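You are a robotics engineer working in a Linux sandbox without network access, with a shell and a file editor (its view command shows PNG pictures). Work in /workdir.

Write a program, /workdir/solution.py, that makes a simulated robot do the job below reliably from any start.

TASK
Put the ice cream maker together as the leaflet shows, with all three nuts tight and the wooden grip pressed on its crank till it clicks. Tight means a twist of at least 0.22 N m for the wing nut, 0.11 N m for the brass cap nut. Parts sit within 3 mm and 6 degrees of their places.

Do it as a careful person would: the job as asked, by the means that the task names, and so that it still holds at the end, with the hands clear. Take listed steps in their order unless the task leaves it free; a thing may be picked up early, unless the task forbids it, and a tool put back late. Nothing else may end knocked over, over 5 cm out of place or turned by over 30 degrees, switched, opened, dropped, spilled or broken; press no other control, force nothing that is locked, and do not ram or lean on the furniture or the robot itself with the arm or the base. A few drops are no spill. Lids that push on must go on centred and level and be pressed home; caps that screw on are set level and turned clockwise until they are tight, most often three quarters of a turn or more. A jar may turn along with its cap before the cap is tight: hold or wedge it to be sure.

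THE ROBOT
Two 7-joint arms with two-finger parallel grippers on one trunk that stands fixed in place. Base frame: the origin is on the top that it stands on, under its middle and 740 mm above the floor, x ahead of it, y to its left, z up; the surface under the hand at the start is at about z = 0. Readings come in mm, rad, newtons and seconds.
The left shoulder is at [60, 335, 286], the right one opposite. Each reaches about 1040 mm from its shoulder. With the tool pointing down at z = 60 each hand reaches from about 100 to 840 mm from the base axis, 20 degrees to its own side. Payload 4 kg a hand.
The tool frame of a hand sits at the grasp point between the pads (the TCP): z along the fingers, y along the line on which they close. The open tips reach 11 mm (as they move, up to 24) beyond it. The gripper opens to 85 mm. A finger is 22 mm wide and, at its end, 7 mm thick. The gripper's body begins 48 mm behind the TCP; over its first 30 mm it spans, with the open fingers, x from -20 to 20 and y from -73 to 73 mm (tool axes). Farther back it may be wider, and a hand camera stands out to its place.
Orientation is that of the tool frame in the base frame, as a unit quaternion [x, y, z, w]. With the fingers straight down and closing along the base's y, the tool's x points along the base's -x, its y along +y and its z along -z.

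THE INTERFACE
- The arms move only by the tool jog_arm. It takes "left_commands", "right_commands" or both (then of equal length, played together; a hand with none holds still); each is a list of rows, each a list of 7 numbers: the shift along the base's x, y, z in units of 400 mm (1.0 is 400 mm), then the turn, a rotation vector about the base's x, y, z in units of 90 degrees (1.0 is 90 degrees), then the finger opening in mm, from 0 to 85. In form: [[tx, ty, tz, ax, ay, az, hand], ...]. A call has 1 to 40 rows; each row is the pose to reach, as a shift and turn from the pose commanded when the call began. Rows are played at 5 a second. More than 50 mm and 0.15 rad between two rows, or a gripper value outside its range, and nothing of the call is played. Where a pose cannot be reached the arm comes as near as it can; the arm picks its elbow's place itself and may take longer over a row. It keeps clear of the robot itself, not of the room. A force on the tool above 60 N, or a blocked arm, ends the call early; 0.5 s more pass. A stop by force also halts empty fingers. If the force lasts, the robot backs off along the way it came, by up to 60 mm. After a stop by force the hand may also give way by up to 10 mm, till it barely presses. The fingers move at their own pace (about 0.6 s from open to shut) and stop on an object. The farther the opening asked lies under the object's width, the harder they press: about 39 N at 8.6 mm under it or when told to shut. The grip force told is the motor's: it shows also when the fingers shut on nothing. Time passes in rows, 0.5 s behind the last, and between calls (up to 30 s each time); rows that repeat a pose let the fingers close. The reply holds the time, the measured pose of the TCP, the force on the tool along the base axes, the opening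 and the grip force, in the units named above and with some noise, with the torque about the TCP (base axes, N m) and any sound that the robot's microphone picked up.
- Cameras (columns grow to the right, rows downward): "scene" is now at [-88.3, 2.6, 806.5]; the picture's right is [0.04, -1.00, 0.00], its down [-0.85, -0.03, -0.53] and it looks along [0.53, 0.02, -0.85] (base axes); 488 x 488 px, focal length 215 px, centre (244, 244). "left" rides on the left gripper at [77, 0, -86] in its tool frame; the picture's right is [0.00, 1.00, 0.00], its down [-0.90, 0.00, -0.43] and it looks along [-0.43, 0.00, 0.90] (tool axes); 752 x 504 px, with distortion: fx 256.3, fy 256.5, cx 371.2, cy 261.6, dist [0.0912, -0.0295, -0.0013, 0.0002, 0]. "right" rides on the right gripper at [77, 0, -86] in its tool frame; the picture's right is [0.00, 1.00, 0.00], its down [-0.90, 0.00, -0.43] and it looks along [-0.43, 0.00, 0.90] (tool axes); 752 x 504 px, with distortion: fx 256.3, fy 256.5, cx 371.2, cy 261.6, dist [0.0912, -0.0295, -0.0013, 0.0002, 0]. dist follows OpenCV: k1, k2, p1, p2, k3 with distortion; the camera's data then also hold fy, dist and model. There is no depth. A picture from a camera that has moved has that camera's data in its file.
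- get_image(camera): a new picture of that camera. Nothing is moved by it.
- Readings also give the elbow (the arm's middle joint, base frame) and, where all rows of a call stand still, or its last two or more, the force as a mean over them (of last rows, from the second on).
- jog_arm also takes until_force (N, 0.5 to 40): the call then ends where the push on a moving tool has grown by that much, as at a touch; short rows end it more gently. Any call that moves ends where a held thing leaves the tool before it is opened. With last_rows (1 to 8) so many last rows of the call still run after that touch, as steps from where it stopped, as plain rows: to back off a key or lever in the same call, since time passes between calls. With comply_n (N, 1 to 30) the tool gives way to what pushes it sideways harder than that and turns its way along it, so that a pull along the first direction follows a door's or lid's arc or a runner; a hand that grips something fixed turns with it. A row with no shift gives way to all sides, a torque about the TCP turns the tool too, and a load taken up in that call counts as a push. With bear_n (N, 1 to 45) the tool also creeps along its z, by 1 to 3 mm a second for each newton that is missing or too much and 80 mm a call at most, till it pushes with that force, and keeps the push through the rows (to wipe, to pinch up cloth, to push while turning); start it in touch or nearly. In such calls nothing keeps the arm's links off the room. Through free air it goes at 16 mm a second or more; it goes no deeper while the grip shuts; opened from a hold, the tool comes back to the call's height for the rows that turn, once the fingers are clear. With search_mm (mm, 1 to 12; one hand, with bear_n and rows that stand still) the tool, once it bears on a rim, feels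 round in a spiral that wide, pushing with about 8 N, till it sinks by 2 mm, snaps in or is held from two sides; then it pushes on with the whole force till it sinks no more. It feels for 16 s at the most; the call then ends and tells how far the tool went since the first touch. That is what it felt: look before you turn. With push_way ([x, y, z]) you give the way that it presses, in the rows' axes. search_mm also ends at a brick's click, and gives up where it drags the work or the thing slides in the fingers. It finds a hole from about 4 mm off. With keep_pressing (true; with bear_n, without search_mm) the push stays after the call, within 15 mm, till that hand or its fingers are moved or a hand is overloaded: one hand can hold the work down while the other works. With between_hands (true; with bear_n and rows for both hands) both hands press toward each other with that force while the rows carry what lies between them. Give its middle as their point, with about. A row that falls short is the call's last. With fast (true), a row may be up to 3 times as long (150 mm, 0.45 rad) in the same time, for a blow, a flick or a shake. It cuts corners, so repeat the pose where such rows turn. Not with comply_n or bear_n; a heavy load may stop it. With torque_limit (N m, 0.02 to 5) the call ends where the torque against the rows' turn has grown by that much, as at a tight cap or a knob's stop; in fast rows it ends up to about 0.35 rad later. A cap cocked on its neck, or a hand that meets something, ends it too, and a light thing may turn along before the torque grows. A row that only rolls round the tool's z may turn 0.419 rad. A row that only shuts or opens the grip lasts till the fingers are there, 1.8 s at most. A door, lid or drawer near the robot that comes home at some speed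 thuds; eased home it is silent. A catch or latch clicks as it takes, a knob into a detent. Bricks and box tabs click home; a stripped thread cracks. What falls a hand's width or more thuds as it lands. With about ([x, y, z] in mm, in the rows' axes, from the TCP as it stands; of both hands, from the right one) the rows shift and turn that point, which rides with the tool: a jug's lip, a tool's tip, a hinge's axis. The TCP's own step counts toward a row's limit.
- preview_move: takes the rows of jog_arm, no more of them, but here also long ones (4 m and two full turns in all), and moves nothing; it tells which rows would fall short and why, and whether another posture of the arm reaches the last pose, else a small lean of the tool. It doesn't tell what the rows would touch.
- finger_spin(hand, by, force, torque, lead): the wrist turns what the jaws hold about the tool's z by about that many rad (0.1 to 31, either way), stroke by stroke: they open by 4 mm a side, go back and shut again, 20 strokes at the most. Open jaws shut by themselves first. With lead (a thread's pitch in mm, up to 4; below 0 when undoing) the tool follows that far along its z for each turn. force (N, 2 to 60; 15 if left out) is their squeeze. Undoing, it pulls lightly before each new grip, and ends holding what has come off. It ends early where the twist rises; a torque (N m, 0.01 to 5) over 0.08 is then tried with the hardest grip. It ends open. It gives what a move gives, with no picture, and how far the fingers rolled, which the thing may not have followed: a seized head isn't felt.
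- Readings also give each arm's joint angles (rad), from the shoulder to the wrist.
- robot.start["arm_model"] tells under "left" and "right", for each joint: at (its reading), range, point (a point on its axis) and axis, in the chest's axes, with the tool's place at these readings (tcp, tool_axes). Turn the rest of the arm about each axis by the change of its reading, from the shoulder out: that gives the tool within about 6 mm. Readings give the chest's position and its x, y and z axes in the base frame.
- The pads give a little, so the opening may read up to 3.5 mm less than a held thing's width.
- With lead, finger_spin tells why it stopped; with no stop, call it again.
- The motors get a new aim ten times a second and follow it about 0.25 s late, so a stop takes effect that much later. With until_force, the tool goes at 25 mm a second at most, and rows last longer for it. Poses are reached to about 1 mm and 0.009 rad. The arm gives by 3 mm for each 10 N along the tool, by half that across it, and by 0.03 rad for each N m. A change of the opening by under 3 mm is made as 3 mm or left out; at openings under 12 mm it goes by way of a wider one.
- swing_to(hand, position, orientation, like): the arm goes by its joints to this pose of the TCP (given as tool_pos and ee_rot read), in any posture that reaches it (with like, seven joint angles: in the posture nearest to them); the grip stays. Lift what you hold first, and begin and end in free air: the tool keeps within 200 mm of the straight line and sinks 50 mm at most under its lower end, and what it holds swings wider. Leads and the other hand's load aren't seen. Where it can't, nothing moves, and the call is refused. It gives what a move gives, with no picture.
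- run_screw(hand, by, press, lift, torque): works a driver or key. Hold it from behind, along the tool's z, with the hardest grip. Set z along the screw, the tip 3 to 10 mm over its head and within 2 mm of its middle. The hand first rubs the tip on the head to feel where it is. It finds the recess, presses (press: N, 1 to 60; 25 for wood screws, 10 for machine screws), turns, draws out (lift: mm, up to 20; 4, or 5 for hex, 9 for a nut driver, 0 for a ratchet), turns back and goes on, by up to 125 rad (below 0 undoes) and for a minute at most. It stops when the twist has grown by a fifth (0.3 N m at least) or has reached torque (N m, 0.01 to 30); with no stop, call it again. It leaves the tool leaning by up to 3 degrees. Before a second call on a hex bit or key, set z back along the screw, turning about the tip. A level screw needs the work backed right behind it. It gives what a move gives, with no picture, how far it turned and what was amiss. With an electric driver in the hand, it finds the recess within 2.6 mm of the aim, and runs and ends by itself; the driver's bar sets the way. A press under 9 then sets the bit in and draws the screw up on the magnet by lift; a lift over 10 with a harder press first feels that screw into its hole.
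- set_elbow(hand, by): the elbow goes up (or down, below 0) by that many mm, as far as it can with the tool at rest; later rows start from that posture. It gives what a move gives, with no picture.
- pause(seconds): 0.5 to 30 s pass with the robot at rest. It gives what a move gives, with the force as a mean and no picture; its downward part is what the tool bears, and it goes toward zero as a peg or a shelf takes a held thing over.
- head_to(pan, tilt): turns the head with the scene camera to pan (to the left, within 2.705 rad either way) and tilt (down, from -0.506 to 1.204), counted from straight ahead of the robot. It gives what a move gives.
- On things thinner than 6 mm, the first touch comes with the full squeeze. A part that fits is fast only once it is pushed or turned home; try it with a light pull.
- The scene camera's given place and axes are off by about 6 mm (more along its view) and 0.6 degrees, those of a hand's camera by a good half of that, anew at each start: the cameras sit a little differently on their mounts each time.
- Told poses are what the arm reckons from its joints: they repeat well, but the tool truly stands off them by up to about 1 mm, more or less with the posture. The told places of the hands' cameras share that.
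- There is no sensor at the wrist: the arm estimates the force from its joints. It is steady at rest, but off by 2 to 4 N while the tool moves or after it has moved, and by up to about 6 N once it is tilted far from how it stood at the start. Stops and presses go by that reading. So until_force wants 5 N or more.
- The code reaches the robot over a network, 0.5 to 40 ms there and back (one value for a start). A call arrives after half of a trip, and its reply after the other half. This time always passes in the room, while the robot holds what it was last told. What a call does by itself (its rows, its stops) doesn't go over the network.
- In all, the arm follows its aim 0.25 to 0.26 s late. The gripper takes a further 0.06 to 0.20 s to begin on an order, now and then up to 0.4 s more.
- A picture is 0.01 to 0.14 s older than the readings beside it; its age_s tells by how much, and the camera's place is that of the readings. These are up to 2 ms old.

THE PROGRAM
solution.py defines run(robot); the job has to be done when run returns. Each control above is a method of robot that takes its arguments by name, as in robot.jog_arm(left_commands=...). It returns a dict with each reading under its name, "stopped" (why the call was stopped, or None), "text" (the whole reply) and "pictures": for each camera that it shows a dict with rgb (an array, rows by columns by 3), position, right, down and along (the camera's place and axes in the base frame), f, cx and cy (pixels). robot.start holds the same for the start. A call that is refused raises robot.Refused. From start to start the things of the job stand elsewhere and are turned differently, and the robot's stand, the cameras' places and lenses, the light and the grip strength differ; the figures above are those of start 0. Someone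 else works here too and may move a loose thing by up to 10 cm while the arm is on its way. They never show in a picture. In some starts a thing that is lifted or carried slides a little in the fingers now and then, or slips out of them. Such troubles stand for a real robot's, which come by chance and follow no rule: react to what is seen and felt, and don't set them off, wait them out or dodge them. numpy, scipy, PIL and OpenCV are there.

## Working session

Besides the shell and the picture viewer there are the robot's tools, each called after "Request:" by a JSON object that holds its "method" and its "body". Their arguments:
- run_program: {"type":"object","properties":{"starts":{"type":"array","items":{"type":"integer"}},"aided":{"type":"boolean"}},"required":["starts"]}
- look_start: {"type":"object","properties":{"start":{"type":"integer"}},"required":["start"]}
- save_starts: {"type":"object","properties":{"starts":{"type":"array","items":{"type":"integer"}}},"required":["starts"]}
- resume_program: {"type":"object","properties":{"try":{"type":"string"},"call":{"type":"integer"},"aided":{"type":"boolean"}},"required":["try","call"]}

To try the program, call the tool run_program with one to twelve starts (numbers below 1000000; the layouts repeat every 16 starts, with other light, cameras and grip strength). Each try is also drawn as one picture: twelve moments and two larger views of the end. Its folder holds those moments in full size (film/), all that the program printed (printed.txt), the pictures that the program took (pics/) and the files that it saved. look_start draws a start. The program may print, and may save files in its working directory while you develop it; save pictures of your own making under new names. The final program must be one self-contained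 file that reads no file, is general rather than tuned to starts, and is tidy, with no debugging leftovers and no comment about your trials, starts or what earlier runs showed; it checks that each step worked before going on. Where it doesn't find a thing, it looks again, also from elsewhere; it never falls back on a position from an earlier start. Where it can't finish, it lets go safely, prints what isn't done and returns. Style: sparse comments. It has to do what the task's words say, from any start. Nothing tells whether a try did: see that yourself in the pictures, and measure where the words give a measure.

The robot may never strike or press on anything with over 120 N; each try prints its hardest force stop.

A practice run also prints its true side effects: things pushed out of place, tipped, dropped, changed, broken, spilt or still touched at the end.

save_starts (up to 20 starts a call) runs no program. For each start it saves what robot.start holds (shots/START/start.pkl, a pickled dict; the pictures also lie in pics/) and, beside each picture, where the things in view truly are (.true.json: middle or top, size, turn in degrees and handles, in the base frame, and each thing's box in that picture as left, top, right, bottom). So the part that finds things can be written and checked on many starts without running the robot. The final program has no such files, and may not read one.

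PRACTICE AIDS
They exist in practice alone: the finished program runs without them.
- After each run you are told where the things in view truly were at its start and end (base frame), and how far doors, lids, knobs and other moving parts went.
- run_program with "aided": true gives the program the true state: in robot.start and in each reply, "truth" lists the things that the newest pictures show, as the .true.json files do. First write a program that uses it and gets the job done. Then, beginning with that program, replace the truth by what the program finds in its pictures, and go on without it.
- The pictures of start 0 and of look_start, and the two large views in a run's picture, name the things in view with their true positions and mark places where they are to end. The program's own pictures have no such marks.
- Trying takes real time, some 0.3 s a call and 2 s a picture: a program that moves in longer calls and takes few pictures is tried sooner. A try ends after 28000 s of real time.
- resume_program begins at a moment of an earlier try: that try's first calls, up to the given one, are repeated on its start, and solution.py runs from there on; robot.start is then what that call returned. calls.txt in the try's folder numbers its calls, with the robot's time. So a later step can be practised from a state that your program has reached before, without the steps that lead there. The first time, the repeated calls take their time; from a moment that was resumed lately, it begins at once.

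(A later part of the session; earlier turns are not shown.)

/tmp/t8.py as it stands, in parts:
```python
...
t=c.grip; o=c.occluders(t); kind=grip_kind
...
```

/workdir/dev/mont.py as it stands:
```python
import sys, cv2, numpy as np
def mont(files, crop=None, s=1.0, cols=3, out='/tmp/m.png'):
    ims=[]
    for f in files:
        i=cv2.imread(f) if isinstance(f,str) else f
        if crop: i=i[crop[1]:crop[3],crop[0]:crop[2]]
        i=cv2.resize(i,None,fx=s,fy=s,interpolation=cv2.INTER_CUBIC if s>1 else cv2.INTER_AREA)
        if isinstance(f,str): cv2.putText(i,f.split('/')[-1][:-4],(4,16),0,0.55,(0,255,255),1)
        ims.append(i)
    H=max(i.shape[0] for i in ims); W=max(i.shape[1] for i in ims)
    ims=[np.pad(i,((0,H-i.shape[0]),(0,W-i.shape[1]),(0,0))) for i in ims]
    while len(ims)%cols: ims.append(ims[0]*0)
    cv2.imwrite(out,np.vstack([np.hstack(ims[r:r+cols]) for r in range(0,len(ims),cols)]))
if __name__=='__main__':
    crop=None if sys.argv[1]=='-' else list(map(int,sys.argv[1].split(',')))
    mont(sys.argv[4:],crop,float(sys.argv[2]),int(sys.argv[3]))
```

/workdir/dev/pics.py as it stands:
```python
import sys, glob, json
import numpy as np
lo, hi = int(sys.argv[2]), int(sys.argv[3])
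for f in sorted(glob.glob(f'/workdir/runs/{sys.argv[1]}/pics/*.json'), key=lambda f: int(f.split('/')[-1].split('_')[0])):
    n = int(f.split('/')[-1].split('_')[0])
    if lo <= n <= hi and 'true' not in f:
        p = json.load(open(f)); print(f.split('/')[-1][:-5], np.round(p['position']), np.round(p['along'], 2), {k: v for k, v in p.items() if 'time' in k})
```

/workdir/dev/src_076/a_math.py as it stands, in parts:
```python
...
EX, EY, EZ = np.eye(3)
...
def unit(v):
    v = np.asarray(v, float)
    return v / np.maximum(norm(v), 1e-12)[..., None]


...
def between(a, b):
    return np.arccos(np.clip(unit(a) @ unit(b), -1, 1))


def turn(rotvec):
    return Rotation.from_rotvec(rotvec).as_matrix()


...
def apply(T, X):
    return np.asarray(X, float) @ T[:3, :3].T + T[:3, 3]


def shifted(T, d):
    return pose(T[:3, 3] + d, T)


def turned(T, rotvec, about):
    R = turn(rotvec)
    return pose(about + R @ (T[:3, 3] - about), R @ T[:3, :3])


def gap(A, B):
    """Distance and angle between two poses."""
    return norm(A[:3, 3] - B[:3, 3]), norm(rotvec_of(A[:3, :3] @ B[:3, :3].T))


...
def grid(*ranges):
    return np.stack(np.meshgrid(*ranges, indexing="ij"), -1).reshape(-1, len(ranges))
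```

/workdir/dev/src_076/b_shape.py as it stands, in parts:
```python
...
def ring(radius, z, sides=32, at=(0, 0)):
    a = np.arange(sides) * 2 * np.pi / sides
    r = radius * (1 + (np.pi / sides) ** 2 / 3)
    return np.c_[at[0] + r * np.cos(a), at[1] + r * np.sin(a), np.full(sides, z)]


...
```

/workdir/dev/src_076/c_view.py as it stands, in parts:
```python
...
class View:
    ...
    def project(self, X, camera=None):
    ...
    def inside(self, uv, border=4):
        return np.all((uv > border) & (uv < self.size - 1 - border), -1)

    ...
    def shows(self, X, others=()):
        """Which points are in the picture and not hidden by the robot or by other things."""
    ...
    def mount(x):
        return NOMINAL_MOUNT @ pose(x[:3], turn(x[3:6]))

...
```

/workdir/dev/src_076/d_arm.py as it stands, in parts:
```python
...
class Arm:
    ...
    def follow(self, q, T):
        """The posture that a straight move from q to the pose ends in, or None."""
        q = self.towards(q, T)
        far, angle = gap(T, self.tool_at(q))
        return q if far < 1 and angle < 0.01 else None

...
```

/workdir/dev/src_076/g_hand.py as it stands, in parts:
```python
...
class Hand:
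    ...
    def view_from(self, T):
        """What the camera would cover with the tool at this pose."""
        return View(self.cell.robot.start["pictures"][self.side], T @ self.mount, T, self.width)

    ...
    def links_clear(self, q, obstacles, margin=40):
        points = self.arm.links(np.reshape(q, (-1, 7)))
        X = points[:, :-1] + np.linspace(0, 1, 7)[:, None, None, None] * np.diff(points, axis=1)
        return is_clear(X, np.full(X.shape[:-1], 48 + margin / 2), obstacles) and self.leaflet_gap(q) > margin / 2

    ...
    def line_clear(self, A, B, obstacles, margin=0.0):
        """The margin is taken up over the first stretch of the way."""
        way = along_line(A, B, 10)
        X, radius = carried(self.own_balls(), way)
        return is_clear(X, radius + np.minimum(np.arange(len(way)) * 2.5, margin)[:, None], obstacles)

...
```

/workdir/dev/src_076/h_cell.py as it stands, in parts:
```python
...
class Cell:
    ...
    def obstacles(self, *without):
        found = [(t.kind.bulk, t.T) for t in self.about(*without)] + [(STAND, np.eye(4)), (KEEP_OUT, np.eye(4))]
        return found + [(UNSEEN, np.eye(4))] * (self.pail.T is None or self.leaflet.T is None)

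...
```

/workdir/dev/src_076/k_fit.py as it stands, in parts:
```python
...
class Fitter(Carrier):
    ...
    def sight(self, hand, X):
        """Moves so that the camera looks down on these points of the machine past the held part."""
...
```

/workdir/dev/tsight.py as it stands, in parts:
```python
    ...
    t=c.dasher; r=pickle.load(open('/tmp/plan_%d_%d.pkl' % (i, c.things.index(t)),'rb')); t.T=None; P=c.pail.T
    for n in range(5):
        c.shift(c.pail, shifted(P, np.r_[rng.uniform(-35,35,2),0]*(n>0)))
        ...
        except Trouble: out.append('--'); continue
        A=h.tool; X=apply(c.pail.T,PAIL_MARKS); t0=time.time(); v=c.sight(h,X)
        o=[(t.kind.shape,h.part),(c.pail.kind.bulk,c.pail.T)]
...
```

```bash
cd /workdir && python3 - <<'E'
s=open('dev/tsight.py').read()
s=s.replace("for n in range(5)","for n in range(1)").replace("t0=time.time(); v=c.sight(h,X)","""t0=time.time(); ob=c.obstacles(); ahead=unit((A@h.mount)[:3,2]*[1,1,0]); left=np.cross(EZ,ahead); res=[]
        print('cam',(A@h.mount)[:3,3].round(),(A@h.mount)[:3,2].round(2),'q',h.q.round(2))
        for along,across,rise,dip,yaw in grid([0,-75,-130,-200],[0,-75,75],[0,50],[0,0.25,0.5],[0,0.6,-0.6]):
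            T=turned(turned(A,dip*left,A[:3,3]),yaw*EZ,A[:3,3]); ah=turn(yaw*EZ)@ahead
            T=shifted(T,(X.mean(0)-apply(T,h.mount[:3,3]))*[1,1,0]+along*ah+across*np.cross(EZ,ah)+rise*EZ)
            vw=h.view_from(T); oo=[(t.kind.shape,T@h.hold)]; sh=(vw.shows(X,oo)&vw.inside(vw.project(X),25)).mean()
            q=h.arm.follow(h.q,T); ok='ok' if q is not None and h.line_clear(A,T,ob) and h.links_clear(q,ob) else 'reach' if q is None else 'line' if not h.line_clear(A,T,ob) else 'links'
            res.append((round(gap(A,T)[0]/1000+3*dip+between(vw.eye-X.mean(0),EZ)-3*sh,2),ok,along,across,rise,dip,yaw,round(sh,2),round(vw.shows(apply(c.can.T,ring(50,145.5,24)),oo+[(c.pail.kind.bulk,c.pail.T)]).mean(),2)))
        res.sort()
        for sel in (lambda r:r[6]==0 and r[5]==0, lambda r:r[6]==0 and r[1]=='ok' and r[8]>0.2, lambda r:r[1]=='ok' and r[8]>0.2):
            print('  ',[tuple(x if isinstance(x,str) else float(x) for x in r) for r in res if sel(r)][:2])
        v=c.sight(h,X)""")
open('/tmp/t8.py','w').write(s)
E
python3 /tmp/t8.py 19 26 27 29 21
```

```text
cam [ 403. -170.  369.] [-0.96  0.27 -0.08] q [-0.2   0.63 -0.8   1.39 -0.36  1.98 -0.94]
   [(-0.34, 'reach', -130.0, 75.0, 0.0, 0.0, 0.0, 0.36, 0.0), (-0.21, 'reach', -200.0, 0.0, 0.0, 0.0, 0.0, 0.36, 0.38)]
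   [(0.05, 'ok', -200.0, -75.0, 0.0, 0.5, 0.0, 0.75, 0.88), (0.15, 'ok', -200.0, 75.0, 0.0, 0.5, 0.0, 0.71, 0.71)]
   [(-0.27, 'ok', -200.0, 75.0, 0.0, 0.5, -0.6, 0.86, 0.71), (-0.15, 'ok', -200.0, -75.0, 0.0, 0.0, -0.6, 0.36, 0.46)]
3 r 0.25/0.00(1,0) 1.5s
cam [309. -43. 369.] [ 0.   -1.   -0.09] q [1.52 0.6  0.81 1.41 0.38 1.99 0.96]
   [(-0.35, 'reach', -200.0, -75.0, 0.0, 0.0, 0.0, 0.43, 0.46), (-0.16, 'ok', -130.0, 0.0, 0.0, 0.0, 0.0, 0.25, 0.0)]
   [(0.16, 'ok', -200.0, 75.0, 0.0, 0.5, 0.0, 0.71, 0.62), (0.2, 'ok', -130.0, 0.0, 0.0, 0.25, 0.0, 0.36, 0.21)]
   [(-0.27, 'ok', -200.0, 75.0, 0.0, 0.5, 0.6, 0.86, 0.62), (-0.05, 'ok', -200.0, -75.0, 0.0, 0.5, 0.6, 0.79, 0.71)]
10 r 0.32/0.00(46,0) 1.3s
cam [ 192. -163.  371.] [ 1.    0.   -0.08] q [ 1.36  0.53 -0.42  1.42  1.22  1.6   1.16]
   [(-0.13, 'links', -200.0, 75.0, 50.0, 0.0, 0.0, 0.32, 0.21), (-0.03, 'links', -200.0, 75.0, 0.0, 0.0, 0.0, 0.32, 0.33)]
   [(0.17, 'ok', -200.0, 75.0, 0.0, 0.5, 0.0, 0.71, 0.62), (0.18, 'ok', -200.0, -75.0, 0.0, 0.0, 0.0, 0.25, 0.38)]
   [(-0.27, 'ok', -200.0, -75.0, 0.0, 0.5, -0.6, 0.86, 0.88), (-0.04, 'ok', -200.0, 75.0, 0.0, 0.5, -0.6, 0.79, 0.62)]
11 l 0.36/0.00(48,0) 1.6s
cam [ 259. -100.  371.] [ 1.    0.01 -0.08] q [ 1.43  0.36 -0.05  1.65  1.13  1.29  1.23]
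   [(-0.13, 'links', -200.0, 75.0, 50.0, 0.0, 0.0, 0.32, 0.21), (-0.03, 'ok', -200.0, 75.0, 0.0, 0.0, 0.0, 0.32, 0.38)]
   [(-0.03, 'ok', -200.0, 75.0, 0.0, 0.0, 0.0, 0.32, 0.38), (0.16, 'ok', -200.0, 75.0, 0.0, 0.5, 0.0, 0.71, 0.58)]
   [(-0.84, 'ok', -200.0, 0.0, 0.0, 0.0, 0.6, 0.57, 0.25), (-0.59, 'ok', -200.0, 0.0, 0.0, 0.25, 0.6, 0.71, 0.42)]
13 l 0.32/0.00(45,0) 1.5s
cam [272. -41. 370.] [ 0.98  0.19 -0.08] q [ 1.39  0.31 -0.03  1.72  1.08  1.39  1.14]
   [(-0.42, 'ok', -200.0, 0.0, 0.0, 0.0, 0.0, 0.43, 0.17), (-0.25, 'ok', -200.0, 75.0, 0.0, 0.0, 0.0, 0.39, 0.38)]
   [(-0.25, 'ok', -200.0, 75.0, 0.0, 0.0, 0.0, 0.39, 0.38), (-0.16, 'ok', -200.0, 0.0, 0.0, 0.25, 0.0, 0.57, 0.54)]
   [(-0.59, 'ok', -200.0, 0.0, 0.0, 0.25, 0.6, 0.71, 0.5), (-0.25, 'ok', -200.0, 75.0, 0.0, 0.0, 0.0, 0.39, 0.38)]
5 l 0.43/0.17(77,0) 1.3s
```

Request:
{"method": "run_program", "body": {"starts": [3009,3013,3019,3023,3027,3028]}}

```text
start 3009: the program ran to its end; ended at 1863 s after 706 calls; force stops 0; side effects: none; picture: runs/078_start3009/film.png
truly, at the start (base frame, mm): ice cream pail middle [346.0, -134.0, 104.0], turned 135.0 degrees; cream can middle [173.0, 32.0, 81.0], turned 9.0 degrees; dasher middle [325.0, -3.0, 32.0], turned -79.0 degrees; can lid middle [518.0, -282.0, 21.0], turned 36.0 degrees; cross frame middle [687.0, -298.0, 29.0], turned -135.0 degrees; crank arm middle [626.0, -250.0, 26.0], turned 131.0 degrees; wing nut middle [787.0, -281.0, 8.0], turned -107.0 degrees; wing nut middle [741.0, -185.0, 16.0], turned -128.0 degrees; brass cap nut middle [626.0, -94.0, 18.0], turned -150.0 degrees; crank grip middle [677.0, -52.0, 16.0], turned 21.0 degrees; ice cream maker leaflet middle [399.0, -529.0, 133.0], turned 136.0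 degrees; ice cream parts board middle [626.0, -237.0, 9.0], turned 135.0 degrees; ice cream parts board middle [244.0, 145.0, 9.0], turned 135.0 degrees
truly, at the end (base frame, mm): ice cream pail middle [351.0, -129.0, 104.0], turned 128.0 degrees; cream can middle [351.0, -130.0, 89.0], turned -35.0 degrees; can lid middle [351.0, -129.0, 166.0], turned -22.0 degrees; cross frame middle [352.0, -129.0, 192.0], turned -51.0 degrees; crank arm middle [378.0, -108.0, 221.0], turned 38.0 degrees; wing nut middle [419.0, -215.0, 205.0], turned 61.0 degrees; wing nut middle [283.0, -43.0, 205.0], turned 45.0 degrees; brass cap nut middle [353.0, -128.0, 226.0], turned 83.0 degrees; crank grip middle [405.0, -87.0, 236.0], turned 55.0 degrees; ice cream maker leaflet middle [399.0, -529.0, 133.0], turned 136.0 degrees
truly, parts that move: toaster browning dial turns from 0 (shut) to 250 (open) degrees: 100 at the start, 100 to 100 on the way, 100 at the end; toaster cancel button slides from 0 (shut) to 2 (open) mm: -0 at the start, -0 to -0 on the way, -0 at the end
The ice cream maker is put together.

start 3013: the program ran to its end; ended at 786 s after 279 calls; force stops 0; side effects: none; picture: runs/078_start3013/film.png
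truly, at the start (base frame, mm): ice cream pail middle [393.0, -19.0, 104.0], turned 132.0 degrees; cream can middle [266.0, 172.0, 81.0], turned -97.0 degrees; dasher middle [129.0, 398.0, 32.0], turned -127.0 degrees; can lid middle [569.0, -152.0, 21.0], turned 135.0 degrees; cross frame middle [775.0, -180.0, 27.0], turned -116.0 degrees; crank arm middle [640.0, -93.0, 26.0], turned 135.0 degrees; wing nut middle [480.0, 208.0, 8.0], turned -100.0 degrees; wing nut middle [606.0, 109.0, 8.0], turned 94.0 degrees; brass cap nut middle [504.0, 163.0, 10.0], turned 131.0 degrees; crank grip middle [796.0, -16.0, 12.0], turned -65.0 degrees; ice cream parts board middle [291.0, 259.0, 9.0], turned 136.0 degrees; ice cream maker leaflet middle [437.0, -397.0, 133.0], turned 129.0 degrees
truly, at the end (base frame, mm): ice cream pail middle [393.0, -19.0, 104.0], turned 132.0 degrees; cream can middle [393.0, -19.0, 89.0], turned 47.0 degrees; dasher middle [129.0, 398.0, 32.0], turned -127.0 degrees; can lid middle [569.0, -152.0, 21.0], turned 135.0 degrees; cross frame middle [775.0, -180.0, 27.0], turned -116.0 degrees; crank arm middle [640.0, -93.0, 26.0], turned 135.0 degrees; wing nut middle [480.0, 208.0, 8.0], turned -100.0 degrees; wing nut middle [606.0, 109.0, 8.0], turned 94.0 degrees; brass cap nut middle [504.0, 163.0, 10.0], turned 131.0 degrees; crank grip middle [796.0, -16.0, 12.0], turned -65.0 degrees; ice cream maker leaflet middle [437.0, -397.0, 133.0], turned 129.0 degrees
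Trouble in putting the can in: the right hand met something
Trouble in freeing the right hand: the can slipped out of the fingers
Trouble in putting the can in: the can is not to be made out
Trouble in putting the can in: the can is not to be made out
Trouble in putting the can in: the can is not to be found
Not done: putting the can in, putting the dasher in, pressing the lid on, putting the frame on, tightening wing nut 1, tightening wing nut 2, putting the crank on, tightening the cap nut, pressing the grip on, turning the crank to the label

start 3019: the program ran to its end; ended at 2017 s after 804 calls; force stops 0; side effects: none; picture: runs/078_start3019/film.png
truly, at the start (base frame, mm): ice cream pail middle [315.0, -159.0, 104.0], turned 135.0 degrees; cream can middle [393.0, 62.0, 77.0], turned 68.0 degrees; dasher middle [210.0, 176.0, 40.0], turned -64.0 degrees; can lid middle [458.0, -335.0, 21.0], turned -60.0 degrees; cross frame middle [654.0, -376.0, 23.0], turned -121.0 degrees; crank arm middle [560.0, -258.0, 26.0], turned -20.0 degrees; wing nut middle [484.0, 28.0, 8.0], turned -150.0 degrees; wing nut middle [527.0, -147.0, 9.0], turned -95.0 degrees; brass cap nut middle [686.0, -137.0, 10.0], turned -29.0 degrees; crank grip middle [523.0, -55.0, 12.0], turned 47.0 degrees; ice cream parts board middle [590.0, -272.0, 9.0], turned 135.0 degrees; ice cream maker leaflet middle [340.0, -540.0, 133.0], turned 133.0 degrees
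truly, at the end (base frame, mm): ice cream pail middle [314.0, -159.0, 104.0], turned 135.0 degrees; cream can middle [313.0, -160.0, 89.0], turned -157.0 degrees; can lid middle [312.0, -159.0, 166.0], turned 61.0 degrees; cross frame middle [313.0, -159.0, 192.0], turned -45.0 degrees; crank arm middle [337.0, -136.0, 221.0], turned 43.0 degrees; wing nut middle [391.0, -237.0, 205.0], turned 28.0 degrees; wing nut middle [236.0, -81.0, 205.0], turned -158.0 degrees; brass cap nut middle [313.0, -158.0, 226.0], turned -8.0 degrees; crank grip middle [362.0, -112.0, 237.0], turned -87.0 degrees; ice cream maker leaflet middle [340.0, -540.0, 133.0], turned 133.0 degrees
truly, parts that move: toaster browning dial turns from 0 (shut) to 250 (open) degrees: 100 at the start, 100 to 100 on the way, 100 at the end; toaster cancel button slides from 0 (shut) to 2 (open) mm: -0 at the start, -0 to -0 on the way, -0 at the end; toaster lever slides from 0 (shut) to 76 (open) mm: -0 at the start, -0 to -0 on the way, -0 at the end
The ice cream maker is put together.

start 3023: the program ran to its end; ended at 2181 s after 873 calls; force stops 0; side effects: none; picture: runs/078_start3023/film.png
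truly, at the start (base frame, mm): ice cream pail middle [382.0, -99.0, 104.0], turned 135.0 degrees; cream can middle [157.0, 2.0, 77.0], turned 65.0 degrees; dasher middle [435.0, 27.0, 32.0], turned 36.0 degrees; can lid middle [585.0, -245.0, 21.0], turned 137.0 degrees; cross frame middle [787.0, -259.0, 29.0], turned 34.0 degrees; crank arm middle [695.0, -158.0, 26.0], turned -154.0 degrees; wing nut middle [551.0, 67.0, 8.0], turned 145.0 degrees; wing nut middle [637.0, -314.0, 16.0], turned -141.0 degrees; brass cap nut middle [472.0, 67.0, 10.0], turned -126.0 degrees; crank grip middle [558.0, -17.0, 12.0], turned 142.0 degrees; ice cream maker leaflet middle [432.0, -479.0, 133.0], turned 140.0 degrees; ice cream parts board middle [259.0, 158.0, 9.0], turned 137.0 degrees; ice cream parts board middle [676.0, -220.0, 9.0], turned 137.0 degrees
truly, at the end (base frame, mm): ice cream pail middle [382.0, -100.0, 104.0], turned 132.0 degrees; cream can middle [382.0, -101.0, 89.0], turned -139.0 degrees; can lid middle [382.0, -100.0, 166.0], turned 57.0 degrees; cross frame middle [383.0, -100.0, 192.0], turned 132.0 degrees; crank arm middle [407.0, -77.0, 221.0], turned 41.0 degrees; wing nut middle [456.0, -182.0, 205.0], turned 98.0 degrees; brass cap nut middle [383.0, -99.0, 226.0], turned -65.0 degrees; crank grip middle [433.0, -55.0, 236.0], turned -52.0 degrees; ice cream maker leaflet middle [432.0, -479.0, 133.0], turned 140.0 degrees
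truly, parts that move: toaster browning dial turns from 0 (shut) to 250 (open) degrees: 100 at the start, 100 to 100 on the way, 100 at the end; toaster cancel button slides from 0 (shut) to 2 (open) mm: -0 at the start, -0 to -0 on the way, -0 at the end; toaster lever slides from 0 (shut) to 76 (open) mm: -0 at the start, -0 to -0 on the way, -0 at the end
Trouble in tightening wing nut 1: the right arm did not get there (stopped (right hand): the held thing left the tool; the commanded pose is now the measured one)
Trouble in freeing the right hand: the wing nut slipped out of the fingers
The ice cream maker is put together.

start 3027: the program ran to its end; ended at 2523 s after 1052 calls; force stops 0; side effects: none; picture: runs/078_start3027/film.png
truly, at the start (base frame, mm): ice cream pail middle [276.0, -134.0, 104.0], turned 135.0 degrees; cream can middle [142.0, 73.0, 81.0], turned -91.0 degrees; dasher middle [280.0, 122.0, 40.0], turned -99.0 degrees; can lid middle [472.0, -272.0, 21.0], turned 162.0 degrees; cross frame middle [631.0, -328.0, 23.0], turned 63.0 degrees; crank arm middle [534.0, -199.0, 26.0], turned 135.0 degrees; wing nut middle [635.0, -95.0, 9.0], turned -50.0 degrees; wing nut middle [542.0, -58.0, 9.0], turned -152.0 degrees; brass cap nut middle [466.0, 7.0, 10.0], turned 160.0 degrees; crank grip middle [456.0, -106.0, 12.0], turned -162.0 degrees; ice cream maker leaflet middle [345.0, -507.0, 133.0], turned 137.0 degrees; ice cream parts board middle [555.0, -237.0, 9.0], turned 135.0 degrees
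truly, at the end (base frame, mm): ice cream pail middle [276.0, -134.0, 104.0], turned 134.0 degrees; cream can middle [275.0, -133.0, 89.0], turned -90.0 degrees; dasher middle [276.0, -133.0, 123.0], turned 133.0 degrees; can lid middle [276.0, -133.0, 166.0], turned 120.0 degrees; cross frame middle [276.0, -133.0, 192.0], turned -46.0 degrees; crank arm middle [300.0, -109.0, 221.0], turned 44.0 degrees; wing nut middle [352.0, -213.0, 205.0], turned 9.0 degrees; wing nut middle [200.0, -54.0, 205.0], turned -9.0 degrees; brass cap nut middle [277.0, -132.0, 226.0], turned 172.0 degrees; crank grip middle [324.0, -85.0, 237.0], turned -49.0 degrees; ice cream maker leaflet middle [345.0, -507.0, 133.0], turned 137.0 degrees
truly, parts that move: toaster browning dial turns from 0 (shut) to 250 (open) degrees: 100 at the start, 100 to 100 on the way, 100 at the end; toaster cancel button slides from 0 (shut) to 2 (open) mm: -0 at the start, -0 to -0 on the way, -0 at the end; toaster lever slides from 0 (shut) to 76 (open) mm: -0 at the start, -0 to -0 on the way, -0 at the end
Trouble in putting the dasher in: the pail is not where it was
Trouble in freeing the right hand: no way to bring the dasher there
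Trouble in tightening wing nut 1: the wing nut slipped out of the fingers
Trouble in tightening wing nut 2: the right arm did not get there (stopped (right hand): the held thing left the tool; the commanded pose is now the measured one)
Trouble in freeing the right hand: the wing nut slipped out of the fingers
The ice cream maker is put together.

start 3028: the program ran to its end; ended at 2059 s after 743 calls; force stops 0; side effects: none; picture: runs/078_start3028/film.png
truly, at the start (base frame, mm): ice cream pail middle [265.0, -101.0, 104.0], turned -135.0 degrees; cream can middle [104.0, 156.0, 81.0], turned 143.0 degrees; dasher middle [74.0, 75.0, 36.0], turned -109.0 degrees; can lid middle [482.0, -261.0, 21.0], turned 93.0 degrees; cross frame middle [676.0, -249.0, 29.0], turned -134.0 degrees; crank arm middle [574.0, -166.0, 26.0], turned 131.0 degrees; wing nut middle [495.0, 147.0, 8.0], turned -106.0 degrees; wing nut middle [539.0, 37.0, 8.0], turned 132.0 degrees; brass cap nut middle [562.0, -73.0, 18.0], turned 166.0 degrees; crank grip middle [488.0, -43.0, 12.0], turned -89.0 degrees; ice cream maker leaflet middle [376.0, -483.0, 133.0], turned 135.0 degrees; ice cream parts board middle [592.0, -205.0, 9.0], turned 131.0 degrees; ice cream parts board middle [209.0, 180.0, 9.0], turned 135.0 degrees
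truly, at the end (base frame, mm): ice cream pail middle [266.0, -98.0, 104.0], turned -140.0 degrees; cream can middle [266.0, -96.0, 89.0], turned 34.0 degrees; can lid middle [265.0, -97.0, 166.0], turned 41.0 degrees; cross frame middle [266.0, -97.0, 192.0], turned 40.0 degrees; crank arm middle [244.0, -71.0, 222.0], turned 131.0 degrees; wing nut middle [181.0, -168.0, 205.0], turned -88.0 degrees; wing nut middle [350.0, -27.0, 205.0], turned 105.0 degrees; brass cap nut middle [265.0, -96.0, 226.0], turned 32.0 degrees; crank grip middle [222.0, -46.0, 237.0], turned 40.0 degrees; ice cream maker leaflet middle [376.0, -483.0, 133.0], turned 135.0 degrees
truly, parts that move: toaster browning dial turns from 0 (shut) to 250 (open) degrees: 100 at the start, 100 to 100 on the way, 100 at the end; toaster cancel button slides from 0 (shut) to 2 (open) mm: -0 at the start, -0 to -0 on the way, -0 at the end; toaster lever slides from 0 (shut) to 76 (open) mm: -0 at the start, -0 to -0 on the way, -0 at the end
The ice cream maker is put together.
```

```bash
cd /workdir; python3 dev/pics.py 078_start3013 40 130 | cut -c1-62 | head -16; sed -n 55,85p runs/078_start3013/calls.txt | tr '\n' ';'; echo; python3 dev/pics.py 078_start3023 840 900 | cut -c1-62 | tail -n 3
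```

```text
040_right [ 472. -146.  413.] [-0.29  0.5  -0.81] {}
045_right [426.  84. 261.] [-0.71  0.41 -0.57] {}
050_right [244. 185. 337.] [ 0.23 -0.14 -0.96] {}
055_right [198. 233. 309.] [ 0.11 -0.4  -0.91] {}
063_right [195. 230. 294.] [ 0.13 -0.4  -0.91] {}
070_right [326.   0. 508.] [ 0.13  0.4  -0.91] {}
076_right [ 417. -107.  471.] [ 0.12  0.4  -0.91] {}
080_right [524. -90. 412.] [-0.5   0.29 -0.82] {}
084_right [364.  -2. 445.] [ 0.24 -0.14 -0.96] {}
088_right [ 402. -260.  434.] [-0.01  0.27 -0.96] {}
091_right [ 634. -288.  426.] [-0.12  0.36 -0.92] {}
095_right [ 233. -433.  506.] [ 0.38 -0.21 -0.9 ] {}
098_left [585.  25. 434.] [-0.11  0.24 -0.96] {}
101_left [355.  95. 433.] [-0.11  0.24 -0.96] {}
105_left [246. 175. 433.] [-0.11 -0.24 -0.96] {}
109_left [233. 433. 507.] [ 0.38  0.21 -0.9 ] {}
55 173.2 s jog_arm;56 174.8 s jog_arm;57 175.5 s jog_arm;58 175.5 s get_image;59 178.2 s jog_arm;60 180.6 s jog_arm;61 182.1 s jog_arm;62 182.8 s jog_arm;63 182.8 s get_image;64 188.1 s swing_to;65 189.8 s jog_arm;66 190.5 s jog_arm;67 190.5 s get_image;68 200.6 s swing_to;69 201.3 s jog_arm;70 201.3 s get_image;71 214.4 s swing_to;72 215.1 s jog_arm;73 215.1 s get_image;74 217.8 s swing_to;75 218.5 s jog_arm;76 218.6 s get_image;77 231.5 s swing_to;78 232.2 s jog_arm;79 232.2 s get_image;80 238.8 s swing_to;81 239.6 s jog_arm;82 239.6 s get_image;83 242.2 s swing_to;84 242.9 s jog_arm;85 242.9 s get_image;
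891_right [ 599. -171.  215.] [ 0.37 -0.21 -0.9 ] {}
894_right [ 598. -172.  176.] [ 0.37 -0.21 -0.9 ] {}
899_right [ 599. -171.  200.] [ 0.37 -0.22 -0.9 ] {}
```

```bash
cd /workdir && A=runs/078_start3013/pics; L=$(ls runs/078_start3023/pics/*.png | sort -t/ -k4 -n | tail -n 2); python3 dev/mont.py - 0.6 3 $A/063_right.png $A/070_right.png $A/076_right.png $A/084_right.png $L; echo $L
```

```text
runs/078_start3023/pics/927_right.png runs/078_start3023/pics/930_right.png
```

View /tmp/m.png

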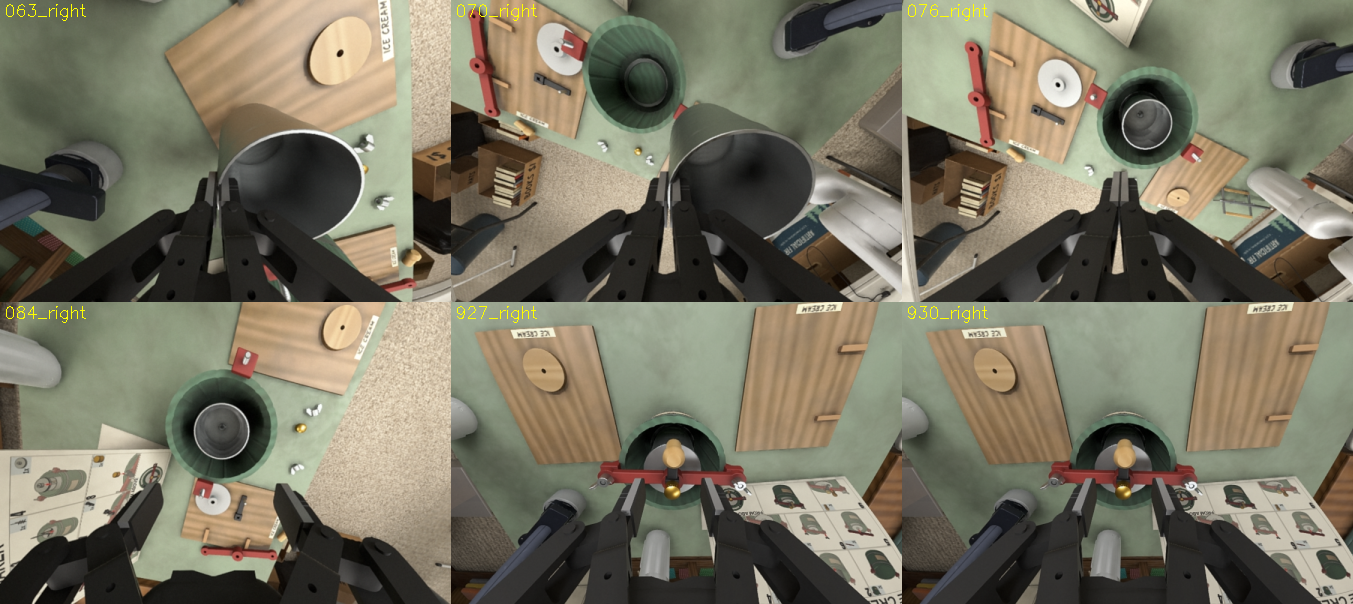

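```bash
cd /workdir && cat dev/drop.py; grep -n "def seats" -A12 src/i_plan.py; sed -n 183,224p src/e_parts.py; grep -n "^Pinch\|class Pinch" -A12 src/e_parts.py | head -30; sed -n 254,266p src/e_parts.py | grep -n "frame_kind"
```

```text
_pick = Carrier.pick; _dropped = set(); _rng = None
def _dropping(c, thing, plan, views):
    global _rng
    ok = _pick(c, thing, plan, views); k = thing.kind.name; h = plan.hand
    if _rng is None: _rng = np.random.default_rng(int(abs(START['left_tool_pos'][0]) * 10)); _dropped.update(_rng.choice(['can', 'dasher', 'lid', 'frame', 'wing nut', 'grip'], 3, replace=False).tolist())
    if ok and k not in _dropped:
        _dropped.add(k); tilt = {'cap nut': 60, 'crank': 45, 'can': 5, 'frame': 15}.get(k, 20) * DEG
        for _ in range(20):
            a = _rng.uniform(0, 7) if k != 'crank' else heading(h.part[:3, 0]) + np.pi * _rng.integers(2)
            T = turned(up(h.tool, _rng.uniform(20, 110)), level(a) * tilt, h.tool[:3, 3] + 60 * EZ)
            if h.arm.follow(h.q, T) is not None and h.line_clear(h.tool, T, c.obstacles(), 10): h.line(T); break
        log('DROP', k, fmt(h.part)); h.rows([(0 * EZ, 0 * EZ, min(h.width + 30, 85))] * 3); h.rows([(0 * EZ, 0 * EZ, 0)] * 3); truth(k, h.side)
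    return ok
Carrier.pick = _dropping
192:    def seats(self, thing):
193-        """The poses in the machine that are open to the part."""
194-        poses = self.pail.T @ SEATS[thing.kind].places
195-        for other in self.about(thing):
196-            if other.kind is thing.kind and other.built_in:
197-                poses = poses[norm(poses[:, :3, 3] - other.T[:3, 3]) > 50]
198-        return poses
199-
200-    def plan(self, thing, regrasp_cost, aside=False):
201-        """The first carry of the cheapest way from where the thing lies to its seat, or None.
202-
203-        With aside it is one that ends on the table. What cannot be turned right over is tipped and let fall.
204-        """
    bulk=Shape(staves([(47.8, 0), (50, 0), (47.8, 145), (50, 145)], 16)), pinches=all_round(135, 2.5, 12, radius=49))
dasher_kind = Kind(
    "dasher", DASHER,
    {"steel": np.r_[on_axis(*range(10, 200, 20)), grid([-36, 36], [0], [13.5, 48.3, 83.3])],
     "beech": grid([0], [-41, 41], [25, 50, 75, 105])},
    ([leaning(90, 45), leaning(90, 135)], [leaning(tilt, side) for tilt in (80, 102) for side in (45, 135)],
     [leaning(tilt, side) for tilt in (15, 30, 45, 62) for side in (0, 45, 90, 135)]),
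    folds=2, pinches=all_round(136, 10, 12) + all_round(152, 10, 12, 0.4) + all_round(167, 10, 13, 1.2))
lid_kind = Kind(
    "lid", LID, {"bright": np.r_[ring(46, 10, 12), ring(28, 10, 6)]}, ([EZ], [leaning(8), leaning(160), -EZ]),
    pinches=all_round(19, 29, 6.5) + all_round(21, 29, 4.5, 0.5))
frame_kind = Kind(
    "frame", FRAME, {"red": np.r_[grid([-119, -90, -60, -30, 30, 60, 90, 119], [-5, 5], [8]), ring(12, 20, 4)]},
    ([EZ, leaning(6, 0)], [leaning(90), leaning(174, 0)]), folds=2, floor=12,
    pinches=[Pinch(13 * EZ, EY, 35, 9), *all_round(17, 35, 5, 0.6), Pinch(22 * EZ, EX, 35, 8, 2.0)])
crank_kind = Kind(
    "crank", CRANK, {"dark": np.r_[grid([-8, 8], [-8, 8], [10]), grid([20, 35, 50, 71], [-4, 4], [6])]},
    ([EZ], [leaning(90, 90), leaning(90, -90), leaning(160, 0)]), folds=1, floor=8,
    pinches=[Pinch(7 * EZ, EY, 22, 5), Pinch(np.array([30, 0, 5]), EY, 16, 3.5, 0.8),
             Pinch(np.array([65, 0, 22]), EX, 8, 5, 2.0)])
cap_kind = Kind(
    "cap nut", CAP_NUT, {"brass": np.r_[ring(7, 10, 6), on_axis(14)]}, ([EZ, leaning(90), leaning(148), -EZ],),
    pinches=all_round(10, 23.5, 6.5) + all_round(9, 23.5, 2.5, 2.0)[::3])
grip_kind = Kind(
    "grip", GRIP, {"beech": np.r_[ring(6, 5, 3), ring(6, 20, 3), ring(8, 38, 4), on_axis(44)]},
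    ([leaning(85), leaning(72), leaning(99), EZ, -EZ],), snug=0.45,
    pinches=all_round(38, 26.5, 7) + all_round(12, 20.6, 6))
wing_points = [(-15, 0, 18), (15, 0, 18), (-10, 0, 10), (10, 0, 10), (0, 0, 4), (0, 0, 11)]
wing_kind = Kind(
    "wing nut", WING_NUT, {"steel": wing_points},
    ([leaning(90), leaning(127), EZ], [leaning(90, side) for side in (70, 80, 100, 110)]), folds=2, snug=0.35,
    end_paints=[{"steel": np.r_[ring(6.2, 15, 6), grid([-14.5, 14.5], [0], [23.5])]}, {"dull": wing_points}],
    pinches=[Pinch(9 * EZ, EY, 17, 6.5), Pinch(17 * EZ, EX, 38.5, 4.5),
             *[Pinch(17 * EZ, level(a * DEG), 38, 4.5 + abs(a) / 6.8, 2.0) for a in (-10, 10, -20, 20)],
             *[Pinch(np.array([0, y, 7.5]), EZ, 15, 2.7, 1.0) for y in (-5.5, 5.5)]])


# ---------------------------------------------------------------- their places in the machine
# The pail's frame has its x along the studs and its y towards the crank.

CAN_Z, FOOT_Z, LID_Z, FRAME_Z, CRANK_Z, SHAFT_TOP = 16.0, 19.5, 153.0, 181.0, 204.0, 226.5
PIN_X, PIN_FOOT, PIN_TOP = 65.0, 8.0, 36.0
69:class Pinch(NamedTuple):
70-    """A place for the fingers: they close along way on point, which lies depth behind their tips."""
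71-    point: np.ndarray
72-    way: np.ndarray
73-    width: float
74-    depth: float
75-    cost: float = 0.0
76-
77-    @property
78-    def height(self):
79-        """Where the TCP stands on the upright thing when the hand comes from above."""
80-        return self.point[2] - self.depth + tip_reach(self.width)
81-
6:    frame_kind: Seat(all_ways(FRAME_Z * EZ, 2), 65, from_above(20)),
```

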